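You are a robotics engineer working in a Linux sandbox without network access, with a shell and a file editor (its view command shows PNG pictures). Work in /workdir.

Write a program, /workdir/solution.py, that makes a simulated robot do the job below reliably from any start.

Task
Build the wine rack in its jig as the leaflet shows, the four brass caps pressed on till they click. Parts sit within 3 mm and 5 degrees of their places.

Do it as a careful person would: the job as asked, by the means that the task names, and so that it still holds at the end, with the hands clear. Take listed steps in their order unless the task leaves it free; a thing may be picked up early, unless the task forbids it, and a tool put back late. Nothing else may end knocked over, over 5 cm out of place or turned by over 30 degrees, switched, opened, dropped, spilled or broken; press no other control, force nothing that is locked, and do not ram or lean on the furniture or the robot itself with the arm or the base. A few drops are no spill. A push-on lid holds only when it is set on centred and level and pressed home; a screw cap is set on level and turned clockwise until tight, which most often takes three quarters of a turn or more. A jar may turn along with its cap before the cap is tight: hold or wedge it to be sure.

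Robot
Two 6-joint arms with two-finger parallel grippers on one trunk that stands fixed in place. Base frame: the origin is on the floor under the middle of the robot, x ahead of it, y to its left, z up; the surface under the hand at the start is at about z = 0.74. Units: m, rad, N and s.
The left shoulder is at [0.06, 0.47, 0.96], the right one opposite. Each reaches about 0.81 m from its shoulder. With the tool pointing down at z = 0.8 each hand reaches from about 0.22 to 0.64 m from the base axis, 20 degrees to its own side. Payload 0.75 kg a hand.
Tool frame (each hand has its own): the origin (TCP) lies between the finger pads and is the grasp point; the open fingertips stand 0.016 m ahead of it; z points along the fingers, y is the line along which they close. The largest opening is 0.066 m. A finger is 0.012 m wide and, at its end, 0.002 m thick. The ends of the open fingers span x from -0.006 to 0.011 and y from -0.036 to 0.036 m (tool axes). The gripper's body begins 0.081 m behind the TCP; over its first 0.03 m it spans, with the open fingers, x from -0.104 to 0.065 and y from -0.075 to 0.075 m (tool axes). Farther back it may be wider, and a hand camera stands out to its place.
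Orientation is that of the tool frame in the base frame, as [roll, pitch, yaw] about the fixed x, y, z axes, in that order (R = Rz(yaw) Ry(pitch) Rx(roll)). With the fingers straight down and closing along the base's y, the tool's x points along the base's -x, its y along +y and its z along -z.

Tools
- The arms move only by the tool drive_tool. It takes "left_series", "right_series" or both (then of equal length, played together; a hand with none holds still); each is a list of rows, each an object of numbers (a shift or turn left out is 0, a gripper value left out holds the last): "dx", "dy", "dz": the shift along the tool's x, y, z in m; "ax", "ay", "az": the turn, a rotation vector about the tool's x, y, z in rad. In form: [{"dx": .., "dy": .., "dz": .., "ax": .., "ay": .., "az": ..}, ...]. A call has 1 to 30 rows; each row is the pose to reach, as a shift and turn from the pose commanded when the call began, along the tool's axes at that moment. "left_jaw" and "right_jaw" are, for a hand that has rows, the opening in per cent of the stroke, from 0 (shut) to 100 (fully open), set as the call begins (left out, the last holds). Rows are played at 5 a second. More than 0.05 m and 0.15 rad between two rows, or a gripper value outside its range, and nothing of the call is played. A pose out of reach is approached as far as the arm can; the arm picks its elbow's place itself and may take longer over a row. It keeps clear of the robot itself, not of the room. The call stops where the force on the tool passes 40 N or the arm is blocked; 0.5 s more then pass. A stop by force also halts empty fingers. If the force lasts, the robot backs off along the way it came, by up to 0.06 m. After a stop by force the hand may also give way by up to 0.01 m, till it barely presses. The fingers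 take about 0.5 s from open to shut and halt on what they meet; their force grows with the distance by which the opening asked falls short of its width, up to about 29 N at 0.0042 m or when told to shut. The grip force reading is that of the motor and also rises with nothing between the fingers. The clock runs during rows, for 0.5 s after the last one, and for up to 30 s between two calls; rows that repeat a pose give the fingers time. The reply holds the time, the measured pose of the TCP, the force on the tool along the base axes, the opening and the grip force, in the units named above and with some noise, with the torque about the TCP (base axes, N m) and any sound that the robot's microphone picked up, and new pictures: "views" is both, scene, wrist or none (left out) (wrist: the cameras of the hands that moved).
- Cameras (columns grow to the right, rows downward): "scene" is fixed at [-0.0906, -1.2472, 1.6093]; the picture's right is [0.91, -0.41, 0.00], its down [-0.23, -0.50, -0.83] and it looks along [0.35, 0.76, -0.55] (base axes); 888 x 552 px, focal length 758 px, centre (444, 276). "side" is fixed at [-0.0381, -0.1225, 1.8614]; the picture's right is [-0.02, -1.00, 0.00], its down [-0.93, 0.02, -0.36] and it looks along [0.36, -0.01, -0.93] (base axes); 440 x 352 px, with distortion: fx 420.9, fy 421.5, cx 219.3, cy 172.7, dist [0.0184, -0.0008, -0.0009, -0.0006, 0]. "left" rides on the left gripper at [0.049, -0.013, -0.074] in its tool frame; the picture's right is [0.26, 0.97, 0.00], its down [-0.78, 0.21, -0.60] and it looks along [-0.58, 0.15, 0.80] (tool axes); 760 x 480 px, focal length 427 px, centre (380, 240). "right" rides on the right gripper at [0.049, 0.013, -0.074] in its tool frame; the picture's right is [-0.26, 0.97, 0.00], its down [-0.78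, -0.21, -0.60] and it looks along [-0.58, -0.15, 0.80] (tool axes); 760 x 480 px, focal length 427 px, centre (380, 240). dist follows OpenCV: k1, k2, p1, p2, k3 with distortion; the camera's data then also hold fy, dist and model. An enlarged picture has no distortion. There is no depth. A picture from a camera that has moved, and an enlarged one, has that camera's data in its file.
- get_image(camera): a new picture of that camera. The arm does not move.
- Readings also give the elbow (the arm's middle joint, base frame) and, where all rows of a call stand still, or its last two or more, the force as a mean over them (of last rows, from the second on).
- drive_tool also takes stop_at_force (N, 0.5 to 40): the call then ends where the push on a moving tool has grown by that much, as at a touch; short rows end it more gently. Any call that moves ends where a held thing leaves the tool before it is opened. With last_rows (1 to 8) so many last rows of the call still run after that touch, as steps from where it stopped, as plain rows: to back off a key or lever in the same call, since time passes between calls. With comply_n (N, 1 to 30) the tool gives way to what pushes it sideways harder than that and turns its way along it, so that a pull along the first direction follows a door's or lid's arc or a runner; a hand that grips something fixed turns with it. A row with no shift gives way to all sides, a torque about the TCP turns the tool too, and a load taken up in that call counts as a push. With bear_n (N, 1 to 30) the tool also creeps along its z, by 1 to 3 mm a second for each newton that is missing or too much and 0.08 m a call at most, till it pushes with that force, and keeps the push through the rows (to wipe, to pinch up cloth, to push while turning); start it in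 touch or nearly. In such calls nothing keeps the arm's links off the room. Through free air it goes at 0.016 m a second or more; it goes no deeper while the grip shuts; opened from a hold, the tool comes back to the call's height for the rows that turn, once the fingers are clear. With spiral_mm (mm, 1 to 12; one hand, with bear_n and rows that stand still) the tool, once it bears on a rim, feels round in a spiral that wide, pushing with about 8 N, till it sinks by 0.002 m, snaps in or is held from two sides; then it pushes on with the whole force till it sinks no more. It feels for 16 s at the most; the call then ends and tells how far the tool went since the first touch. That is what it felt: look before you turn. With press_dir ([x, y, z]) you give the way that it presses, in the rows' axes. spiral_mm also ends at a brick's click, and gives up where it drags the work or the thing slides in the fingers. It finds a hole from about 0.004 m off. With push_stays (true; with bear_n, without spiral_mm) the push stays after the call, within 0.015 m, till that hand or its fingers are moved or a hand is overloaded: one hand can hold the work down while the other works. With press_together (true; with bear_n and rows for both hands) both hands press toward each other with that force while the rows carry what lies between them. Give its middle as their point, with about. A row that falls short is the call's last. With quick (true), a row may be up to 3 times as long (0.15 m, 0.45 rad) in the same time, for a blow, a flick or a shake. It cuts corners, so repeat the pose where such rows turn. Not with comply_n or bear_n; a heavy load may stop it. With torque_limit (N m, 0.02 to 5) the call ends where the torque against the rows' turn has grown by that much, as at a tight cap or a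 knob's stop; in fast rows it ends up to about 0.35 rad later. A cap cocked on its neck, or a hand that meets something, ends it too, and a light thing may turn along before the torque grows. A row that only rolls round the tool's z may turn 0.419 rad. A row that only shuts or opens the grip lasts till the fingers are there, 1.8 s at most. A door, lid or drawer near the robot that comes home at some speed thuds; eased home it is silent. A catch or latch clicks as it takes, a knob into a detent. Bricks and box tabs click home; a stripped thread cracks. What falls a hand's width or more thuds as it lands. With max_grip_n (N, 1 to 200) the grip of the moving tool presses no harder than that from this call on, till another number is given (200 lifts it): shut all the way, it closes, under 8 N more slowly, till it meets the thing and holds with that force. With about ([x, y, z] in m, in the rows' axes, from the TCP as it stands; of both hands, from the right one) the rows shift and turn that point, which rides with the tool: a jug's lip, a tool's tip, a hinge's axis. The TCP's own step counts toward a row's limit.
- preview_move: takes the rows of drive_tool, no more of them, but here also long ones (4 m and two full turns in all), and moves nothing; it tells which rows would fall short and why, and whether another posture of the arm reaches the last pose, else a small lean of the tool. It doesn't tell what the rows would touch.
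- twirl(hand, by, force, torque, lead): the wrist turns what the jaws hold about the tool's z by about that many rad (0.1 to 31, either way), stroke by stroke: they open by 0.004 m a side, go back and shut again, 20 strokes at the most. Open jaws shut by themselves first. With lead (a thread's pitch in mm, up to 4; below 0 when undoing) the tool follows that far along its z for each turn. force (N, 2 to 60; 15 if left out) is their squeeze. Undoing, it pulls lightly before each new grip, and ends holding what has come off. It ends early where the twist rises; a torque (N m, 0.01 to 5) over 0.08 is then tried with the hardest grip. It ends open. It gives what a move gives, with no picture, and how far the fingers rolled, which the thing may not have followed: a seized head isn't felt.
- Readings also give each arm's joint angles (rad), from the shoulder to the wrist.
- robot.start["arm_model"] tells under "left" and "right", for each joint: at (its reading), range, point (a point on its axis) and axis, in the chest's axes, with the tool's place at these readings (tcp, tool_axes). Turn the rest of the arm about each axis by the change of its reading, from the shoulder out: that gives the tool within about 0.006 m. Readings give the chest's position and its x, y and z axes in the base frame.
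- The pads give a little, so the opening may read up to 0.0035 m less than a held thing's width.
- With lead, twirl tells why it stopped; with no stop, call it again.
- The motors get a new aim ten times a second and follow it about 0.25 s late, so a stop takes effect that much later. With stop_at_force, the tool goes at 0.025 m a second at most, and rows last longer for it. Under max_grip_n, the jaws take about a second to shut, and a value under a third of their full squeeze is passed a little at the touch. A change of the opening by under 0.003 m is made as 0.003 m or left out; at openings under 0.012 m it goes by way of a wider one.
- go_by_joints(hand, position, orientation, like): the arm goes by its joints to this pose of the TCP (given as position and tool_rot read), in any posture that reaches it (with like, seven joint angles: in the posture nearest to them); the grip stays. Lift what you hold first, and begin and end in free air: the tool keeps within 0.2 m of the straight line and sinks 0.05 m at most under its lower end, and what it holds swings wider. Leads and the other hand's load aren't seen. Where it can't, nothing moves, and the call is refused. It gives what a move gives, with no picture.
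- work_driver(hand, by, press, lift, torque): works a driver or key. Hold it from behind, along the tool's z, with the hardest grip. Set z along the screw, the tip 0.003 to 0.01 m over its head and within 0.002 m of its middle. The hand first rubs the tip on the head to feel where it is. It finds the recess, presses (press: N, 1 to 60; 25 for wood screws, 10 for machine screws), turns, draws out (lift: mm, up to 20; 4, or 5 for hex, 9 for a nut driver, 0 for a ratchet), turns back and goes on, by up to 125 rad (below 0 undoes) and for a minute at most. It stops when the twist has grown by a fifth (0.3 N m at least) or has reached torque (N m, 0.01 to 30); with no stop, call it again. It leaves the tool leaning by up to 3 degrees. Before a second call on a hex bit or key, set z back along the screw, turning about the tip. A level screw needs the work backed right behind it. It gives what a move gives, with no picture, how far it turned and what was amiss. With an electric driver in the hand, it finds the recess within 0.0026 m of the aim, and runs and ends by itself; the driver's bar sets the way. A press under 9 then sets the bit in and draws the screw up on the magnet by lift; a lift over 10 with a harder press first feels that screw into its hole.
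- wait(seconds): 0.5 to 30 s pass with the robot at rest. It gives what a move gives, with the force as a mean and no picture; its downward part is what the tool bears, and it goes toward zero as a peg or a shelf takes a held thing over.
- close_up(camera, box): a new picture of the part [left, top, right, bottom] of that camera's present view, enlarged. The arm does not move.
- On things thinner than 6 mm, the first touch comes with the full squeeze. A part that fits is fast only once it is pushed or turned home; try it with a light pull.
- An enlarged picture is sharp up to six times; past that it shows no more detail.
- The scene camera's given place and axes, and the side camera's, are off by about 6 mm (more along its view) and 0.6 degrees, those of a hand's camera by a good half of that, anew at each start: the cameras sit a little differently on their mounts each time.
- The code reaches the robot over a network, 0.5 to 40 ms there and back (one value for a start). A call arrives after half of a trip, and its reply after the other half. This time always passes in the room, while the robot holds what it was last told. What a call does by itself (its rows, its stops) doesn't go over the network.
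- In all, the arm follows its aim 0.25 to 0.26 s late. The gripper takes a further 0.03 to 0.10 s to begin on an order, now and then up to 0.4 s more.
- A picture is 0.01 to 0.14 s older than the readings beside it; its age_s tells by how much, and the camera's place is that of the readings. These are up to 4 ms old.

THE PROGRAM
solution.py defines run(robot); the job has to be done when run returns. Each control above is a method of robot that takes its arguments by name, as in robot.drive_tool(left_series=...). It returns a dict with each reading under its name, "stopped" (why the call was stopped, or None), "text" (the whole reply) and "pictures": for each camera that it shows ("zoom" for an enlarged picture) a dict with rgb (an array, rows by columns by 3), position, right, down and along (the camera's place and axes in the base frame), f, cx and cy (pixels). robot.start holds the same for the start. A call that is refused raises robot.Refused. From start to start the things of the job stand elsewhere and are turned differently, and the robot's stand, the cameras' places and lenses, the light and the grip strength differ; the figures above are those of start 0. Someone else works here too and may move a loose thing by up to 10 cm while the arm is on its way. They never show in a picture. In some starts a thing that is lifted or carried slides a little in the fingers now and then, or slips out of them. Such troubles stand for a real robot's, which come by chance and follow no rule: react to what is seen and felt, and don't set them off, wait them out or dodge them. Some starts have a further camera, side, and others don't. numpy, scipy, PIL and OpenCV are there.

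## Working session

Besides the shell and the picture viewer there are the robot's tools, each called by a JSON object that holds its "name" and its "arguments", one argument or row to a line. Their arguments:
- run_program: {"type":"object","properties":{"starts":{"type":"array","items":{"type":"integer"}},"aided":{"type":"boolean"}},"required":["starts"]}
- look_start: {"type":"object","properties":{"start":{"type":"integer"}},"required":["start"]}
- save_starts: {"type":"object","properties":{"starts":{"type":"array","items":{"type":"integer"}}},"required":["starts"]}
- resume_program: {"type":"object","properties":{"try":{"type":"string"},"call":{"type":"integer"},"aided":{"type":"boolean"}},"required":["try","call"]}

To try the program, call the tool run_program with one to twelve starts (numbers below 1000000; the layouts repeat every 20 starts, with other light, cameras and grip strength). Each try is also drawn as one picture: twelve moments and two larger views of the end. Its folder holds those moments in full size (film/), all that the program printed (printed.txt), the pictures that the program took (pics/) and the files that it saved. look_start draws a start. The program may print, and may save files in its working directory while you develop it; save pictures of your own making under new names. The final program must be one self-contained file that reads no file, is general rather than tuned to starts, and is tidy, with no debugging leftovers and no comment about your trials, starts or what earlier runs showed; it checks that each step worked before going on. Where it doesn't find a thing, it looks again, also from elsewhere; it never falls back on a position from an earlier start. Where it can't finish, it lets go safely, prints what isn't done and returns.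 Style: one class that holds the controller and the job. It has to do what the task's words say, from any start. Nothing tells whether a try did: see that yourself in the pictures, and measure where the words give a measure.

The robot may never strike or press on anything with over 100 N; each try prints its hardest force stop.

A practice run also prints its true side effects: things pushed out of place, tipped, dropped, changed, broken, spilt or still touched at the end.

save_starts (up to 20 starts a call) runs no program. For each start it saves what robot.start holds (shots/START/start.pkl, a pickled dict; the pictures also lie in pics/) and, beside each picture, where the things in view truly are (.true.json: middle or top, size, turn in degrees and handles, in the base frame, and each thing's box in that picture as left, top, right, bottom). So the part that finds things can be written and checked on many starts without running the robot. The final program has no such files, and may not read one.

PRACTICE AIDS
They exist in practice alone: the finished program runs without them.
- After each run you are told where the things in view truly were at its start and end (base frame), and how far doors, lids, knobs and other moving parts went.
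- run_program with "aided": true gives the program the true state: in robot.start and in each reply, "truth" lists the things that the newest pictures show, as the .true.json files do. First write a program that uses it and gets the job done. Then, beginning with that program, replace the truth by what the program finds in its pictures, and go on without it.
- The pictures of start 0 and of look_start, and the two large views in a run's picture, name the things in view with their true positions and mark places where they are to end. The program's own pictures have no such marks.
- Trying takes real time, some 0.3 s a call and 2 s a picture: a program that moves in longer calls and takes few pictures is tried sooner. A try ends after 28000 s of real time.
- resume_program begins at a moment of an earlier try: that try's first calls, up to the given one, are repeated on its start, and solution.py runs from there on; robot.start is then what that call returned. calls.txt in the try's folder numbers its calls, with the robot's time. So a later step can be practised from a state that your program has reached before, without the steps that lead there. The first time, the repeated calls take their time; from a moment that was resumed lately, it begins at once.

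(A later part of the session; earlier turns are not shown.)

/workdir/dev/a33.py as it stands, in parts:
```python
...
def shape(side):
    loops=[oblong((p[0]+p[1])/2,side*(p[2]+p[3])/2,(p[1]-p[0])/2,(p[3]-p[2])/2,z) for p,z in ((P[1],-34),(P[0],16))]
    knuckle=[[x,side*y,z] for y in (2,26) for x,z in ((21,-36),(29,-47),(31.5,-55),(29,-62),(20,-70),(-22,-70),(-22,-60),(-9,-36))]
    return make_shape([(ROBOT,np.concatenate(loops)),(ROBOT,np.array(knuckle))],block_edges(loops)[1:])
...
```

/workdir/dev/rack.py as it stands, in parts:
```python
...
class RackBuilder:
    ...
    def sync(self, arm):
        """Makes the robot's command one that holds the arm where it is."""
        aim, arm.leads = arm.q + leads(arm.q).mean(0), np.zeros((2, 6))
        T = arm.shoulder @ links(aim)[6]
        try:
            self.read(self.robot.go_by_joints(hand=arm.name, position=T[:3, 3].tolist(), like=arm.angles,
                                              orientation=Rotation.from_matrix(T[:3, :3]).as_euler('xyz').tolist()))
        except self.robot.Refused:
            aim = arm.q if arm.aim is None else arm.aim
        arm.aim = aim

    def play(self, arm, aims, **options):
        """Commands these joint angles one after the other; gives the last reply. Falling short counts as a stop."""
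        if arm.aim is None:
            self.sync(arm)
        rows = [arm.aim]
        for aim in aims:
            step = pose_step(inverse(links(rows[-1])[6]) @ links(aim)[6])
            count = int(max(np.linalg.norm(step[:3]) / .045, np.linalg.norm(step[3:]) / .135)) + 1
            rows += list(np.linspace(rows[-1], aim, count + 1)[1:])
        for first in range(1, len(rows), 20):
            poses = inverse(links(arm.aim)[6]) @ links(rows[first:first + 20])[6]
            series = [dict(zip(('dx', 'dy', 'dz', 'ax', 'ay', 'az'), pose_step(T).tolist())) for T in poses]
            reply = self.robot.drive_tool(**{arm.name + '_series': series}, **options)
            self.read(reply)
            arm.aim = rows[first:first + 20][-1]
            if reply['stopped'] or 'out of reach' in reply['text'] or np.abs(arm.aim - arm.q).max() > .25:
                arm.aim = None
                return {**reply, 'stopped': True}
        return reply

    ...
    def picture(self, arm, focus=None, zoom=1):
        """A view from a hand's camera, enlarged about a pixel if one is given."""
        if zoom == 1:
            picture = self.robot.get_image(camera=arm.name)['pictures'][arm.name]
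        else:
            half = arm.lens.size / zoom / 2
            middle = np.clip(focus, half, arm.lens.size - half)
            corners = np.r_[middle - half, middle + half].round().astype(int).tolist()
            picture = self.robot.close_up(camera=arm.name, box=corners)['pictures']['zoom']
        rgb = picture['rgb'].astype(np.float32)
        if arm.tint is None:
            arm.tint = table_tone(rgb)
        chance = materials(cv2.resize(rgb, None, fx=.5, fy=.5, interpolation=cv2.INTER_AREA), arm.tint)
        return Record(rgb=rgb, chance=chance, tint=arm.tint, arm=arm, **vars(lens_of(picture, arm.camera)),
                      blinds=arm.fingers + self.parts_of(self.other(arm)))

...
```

View /workdir/runs/038_start133/film.png

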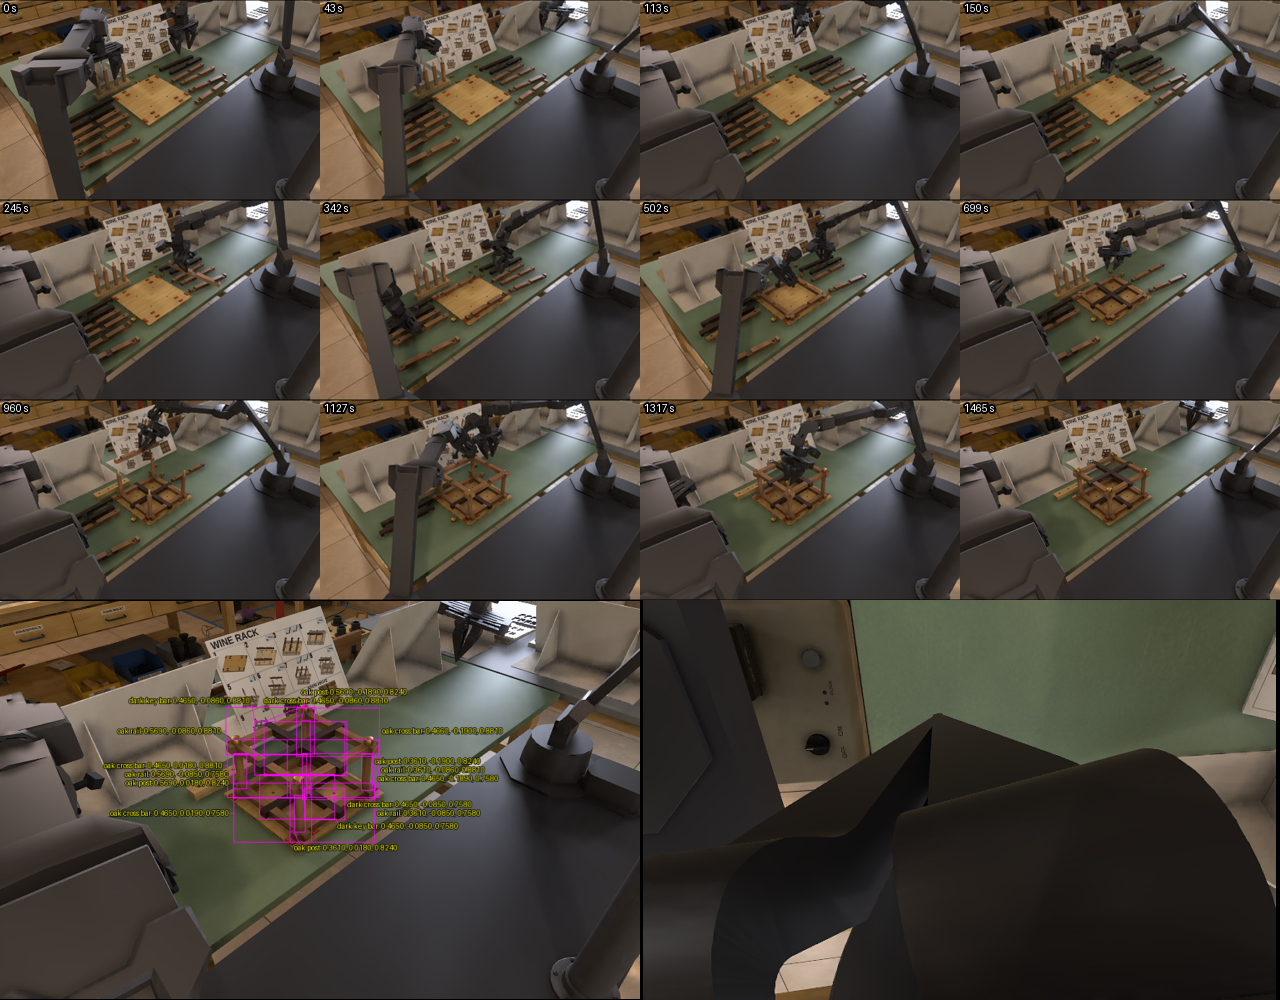

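```bash
cd /workdir/runs; python3 - <<'EOF'
import glob,cv2,numpy as np,re
tiles=[]
for d in sorted(glob.glob('038_*')):
    im=cv2.imread(sorted(glob.glob(d+'/film/11_*'))[0]); h,w=im.shape[:2]
    t=im[int(.17*h):int(.72*h),int(.27*w):int(.70*w)]; t=cv2.resize(t,(440,352),interpolation=cv2.INTER_CUBIC); t=np.clip(t*1.35,0,255).astype(np.uint8)
    cv2.putText(t,d[4:],(5,18),0,.6,(0,255,255),2); tiles.append(t)
    rows=[l.split() for l in open(d+'/calls.txt')]
    code=''.join({'drive_tool':'d','go_by_joints':'g','get_image':'i','close_up':'c'}.get(r[3],'?') for r in rows)
    print(d,im.shape,[(m.start()+1,m.end(),m.group().count('i')) for m in re.finditer(r'(?:d+g(?:d+g)*i){3,}',code)])
cv2.imwrite('/workdir/dev/m2.png',np.vstack([np.hstack(tiles[i:i+4]) for i in range(0,12,4)]))
EOF
ls 038_start133/pics | head -8; ls 038_start133/pics | wc -l
```

```text
038_start117 (400, 640, 3) [(6, 58, 16)]
038_start118 (400, 640, 3) [(6, 59, 16), (229, 246, 4)]
038_start119 (400, 640, 3) [(6, 60, 16)]
038_start121 (400, 640, 3) [(6, 59, 16)]
038_start122 (400, 640, 3) [(6, 59, 16)]
038_start123 (400, 640, 3) [(6, 59, 16), (552, 571, 4)]
038_start124 (400, 640, 3) [(6, 59, 16), (120, 132, 4), (524, 543, 5)]
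038_start125 (400, 640, 3) [(6, 60, 16)]
038_start126 (400, 640, 3) [(6, 60, 16), (75, 144, 20)]
038_start130 (400, 640, 3) [(6, 58, 16)]
038_start133 (400, 640, 3) [(6, 60, 16), (212, 224, 4), (301, 323, 5)]
038_start140 (400, 640, 3) [(6, 59, 16)]
000_left.json
000_left.png
000_right.json
000_right.png
000_scene.json
000_scene.png
000_side.json
000_side.png
566
```

View /workdir/dev/m2.png

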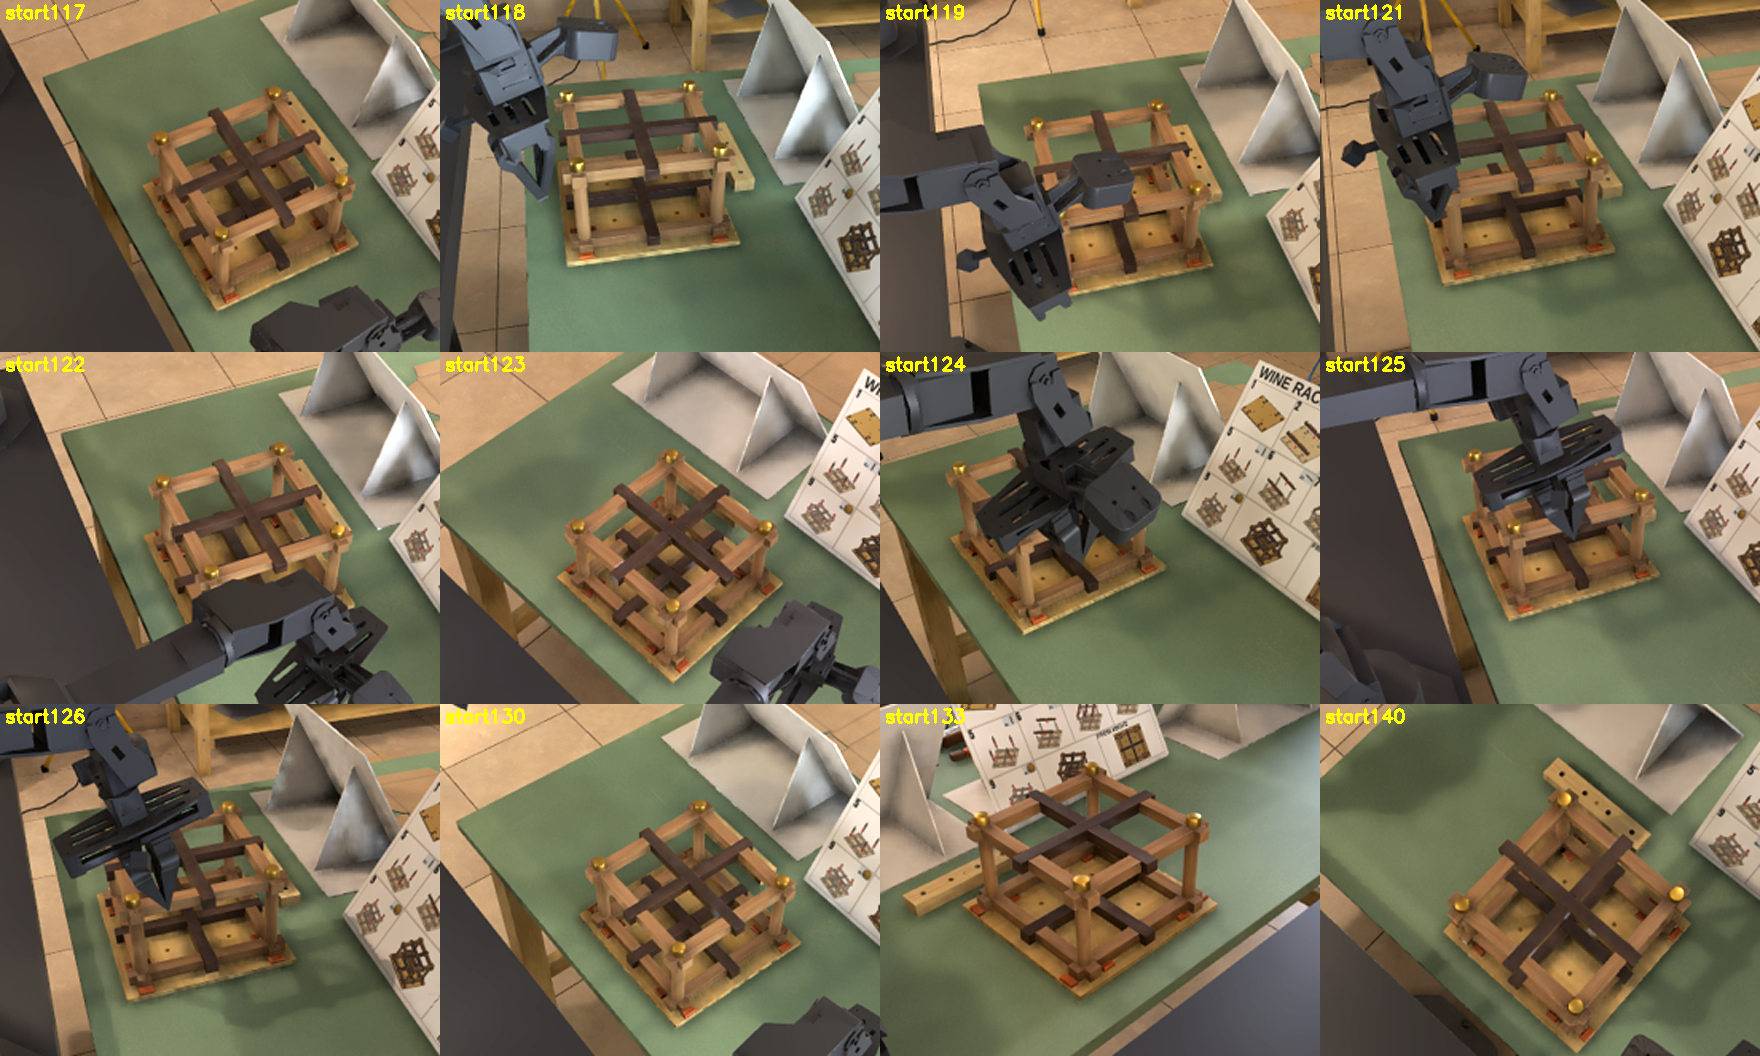

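```bash
cd /workdir/runs; python3 - <<'EOF'
import glob,cv2,numpy as np,re,os
def pics(s): return sorted([(int(os.path.basename(f).split('_')[0]),f) for f in glob.glob('038_start%s/pics/*.png'%s)])
def tile(s,n,f):
    t=cv2.resize(cv2.imread(f),(380,240),interpolation=cv2.INTER_AREA); cv2.putText(t,'%s %s'%(s,os.path.basename(f)),(5,16),0,.5,(0,255,255),1); return t
rows=[]
for s,a in ((118,229),(123,552),(124,120),(124,524),(126,75),(133,212),(133,301)):
    calls=[l.split() for l in open('038_start%d/calls.txt'%s)]
    shots=[int(r[0]) for r in calls if r[3] in('get_image','close_up')]
    P=[p for p in pics(s) if p[0]>0]
    k=sum(n<a for n in shots)
    print(s,a,len(P),len(shots),' '.join(r[0]+r[3][0]+'@'+r[1] for r in calls[a-8:a+6]))
    rows.append(np.hstack([tile(s,*p) for p in P[k-2:k+2]]))
cv2.imwrite('/workdir/dev/m1.png',np.vstack(rows))
rows=[]
for s in (119,121,124,125,126):
    P=[p for p in pics(s) if p[0]>0]
    rows.append(np.hstack([tile(s,*p) for p in (P[-15],P[-14],P[-2],P[-1])]))
cv2.imwrite('/workdir/dev/m3.png',np.vstack(rows))
EOF
```

```text
118 229 265 265 222g@434.0 223g@434.0 224d@436.8 225d@438.3 226d@439.7 227d@441.4 228g@441.5 229d@446.6 230d@448.1 231g@448.9 232d@451.3 233g@452.2 234d@456.2 235g@457.0
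123 552 264 264 545g@980.6 546g@980.7 547d@983.1 548d@984.7 549d@986.0 550d@987.8 551g@987.8 552d@992.8 553d@994.6 554g@995.3 555d@998.1 556g@999.0 557d@1003.5 558d@1004.5
124 120 256 256 113d@227.8 114d@229.2 115d@231.6 116d@236.4 117d@238.3 118g@239.1 119g@240.0 120d@244.6 121g@245.3 122g@245.4 123d@248.5 124g@249.2 125g@249.2 126d@252.6
124 524 256 256 517d@987.5 518g@987.5 519c@987.5 520d@990.5 521d@992.4 522g@992.4 523c@992.5 524d@999.1 525d@1003.7 526d@1006.4 527g@1007.1 528g@1007.1 529d@1012.8 530d@1013.9
126 75 283 283 68g@133.3 69d@134.8 70g@134.9 71d@136.4 72d@137.8 73d@139.7 74g@139.7 75d@158.3 76g@159.0 77g@159.1 78d@173.2 79g@173.9 80g@174.0 81d@180.7
133 212 279 279 205d@397.7 206d@399.0 207d@401.2 208d@406.0 209d@407.7 210g@408.5 211g@409.4 212d@413.2 213g@413.9 214g@414.0 215d@418.1 216g@418.9 217g@418.9 218d@421.9
133 301 279 279 294d@556.6 295g@556.6 296c@556.7 297d@559.2 298d@561.1 299g@561.2 300c@561.2 301d@570.1 302d@574.6 303d@579.2 304d@582.3 305g@583.1 306g@583.1 307d@588.8
```

View /workdir/dev/m1.png

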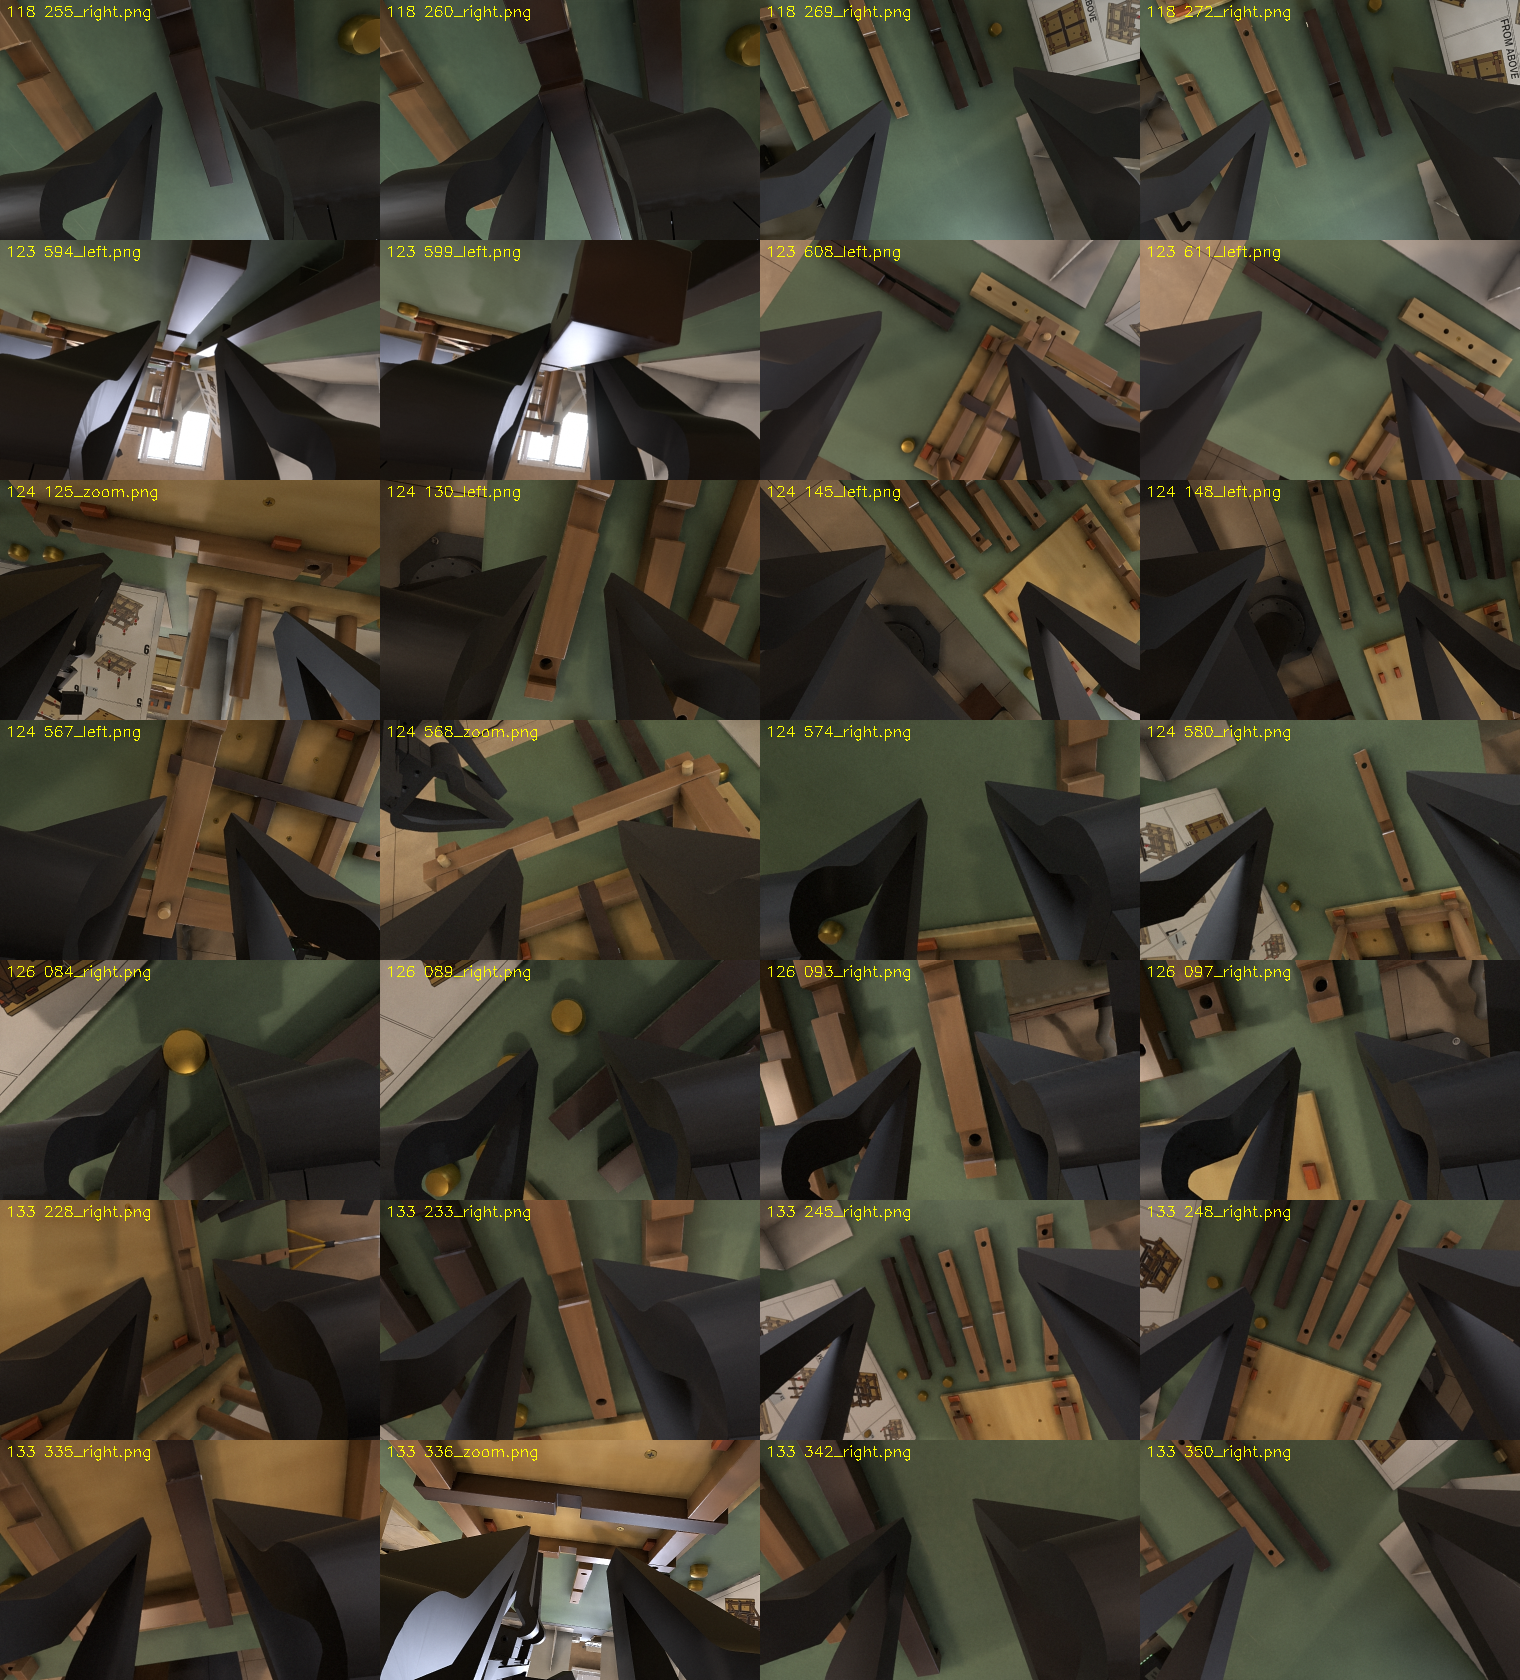

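View /workdir/dev/m3.png

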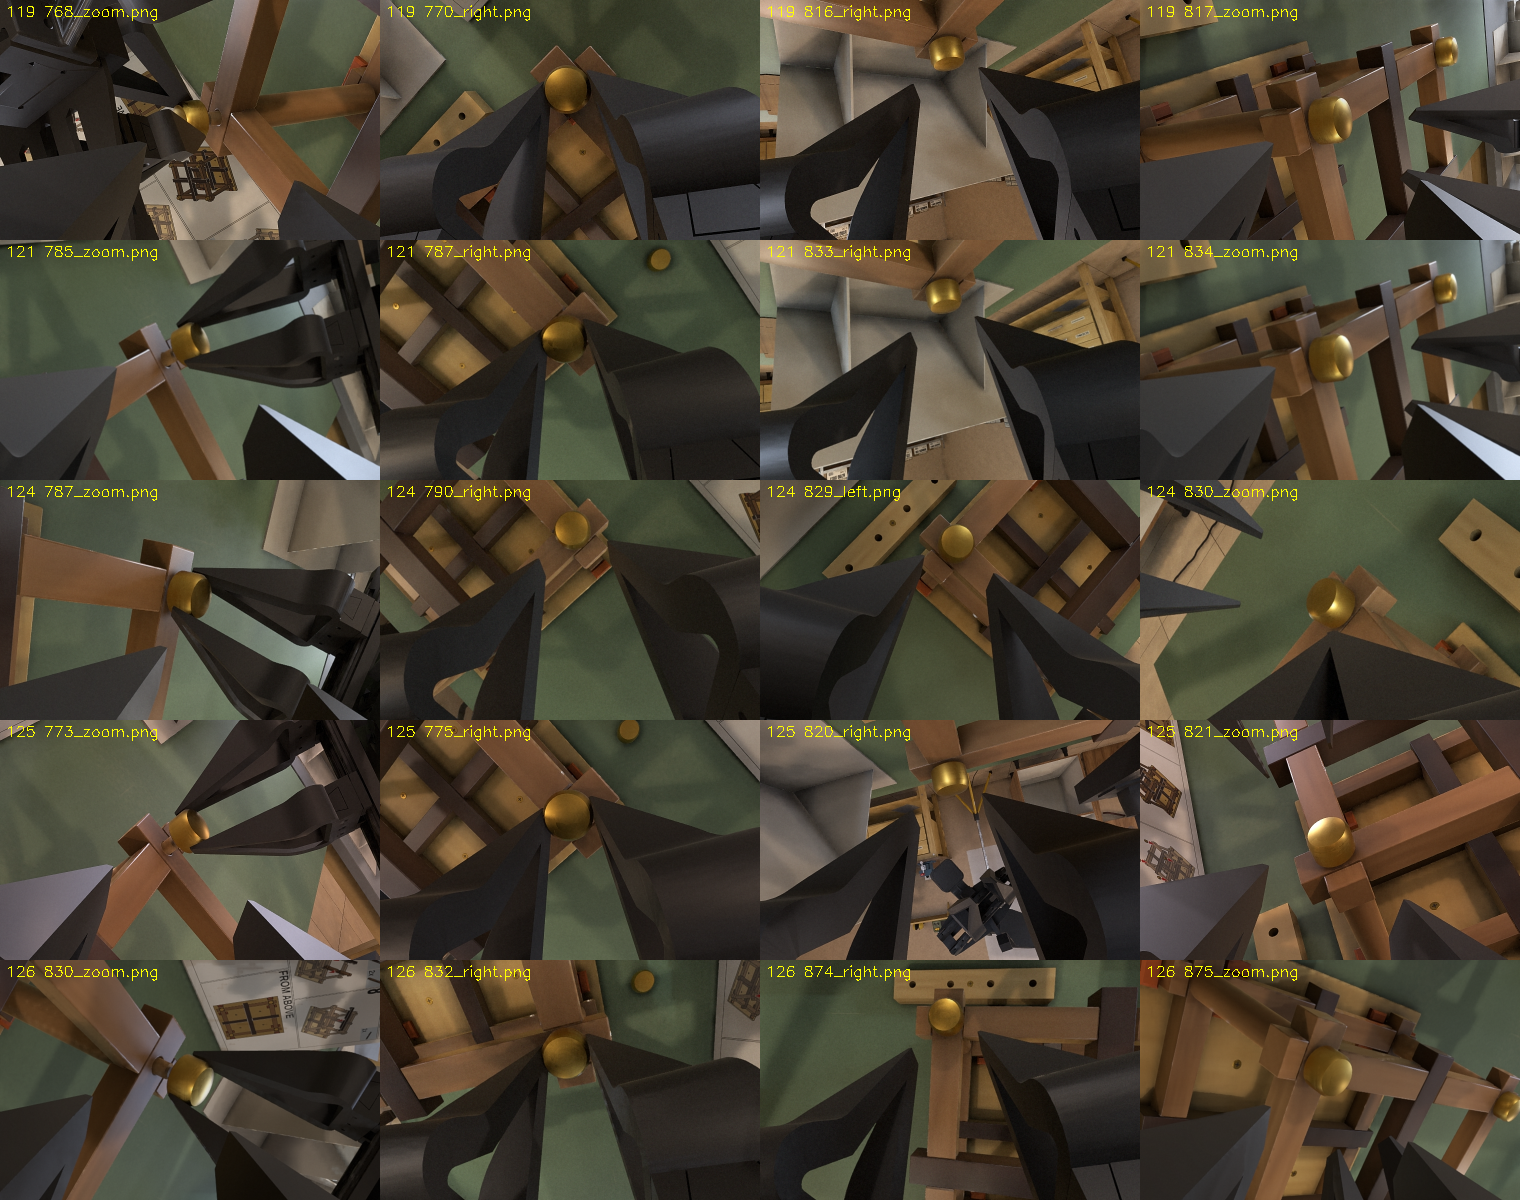

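```bash
cd /workdir; md5sum solution.py runs/038_start133/solution.py; cat runs/038_*/printed.txt | sort | uniq -c
```

```text
ef35527ea1793a1254b675d294c2083d  solution.py
ef35527ea1793a1254b675d294c2083d  runs/038_start133/solution.py
     12 The rack is built; all caps have clicked.
```

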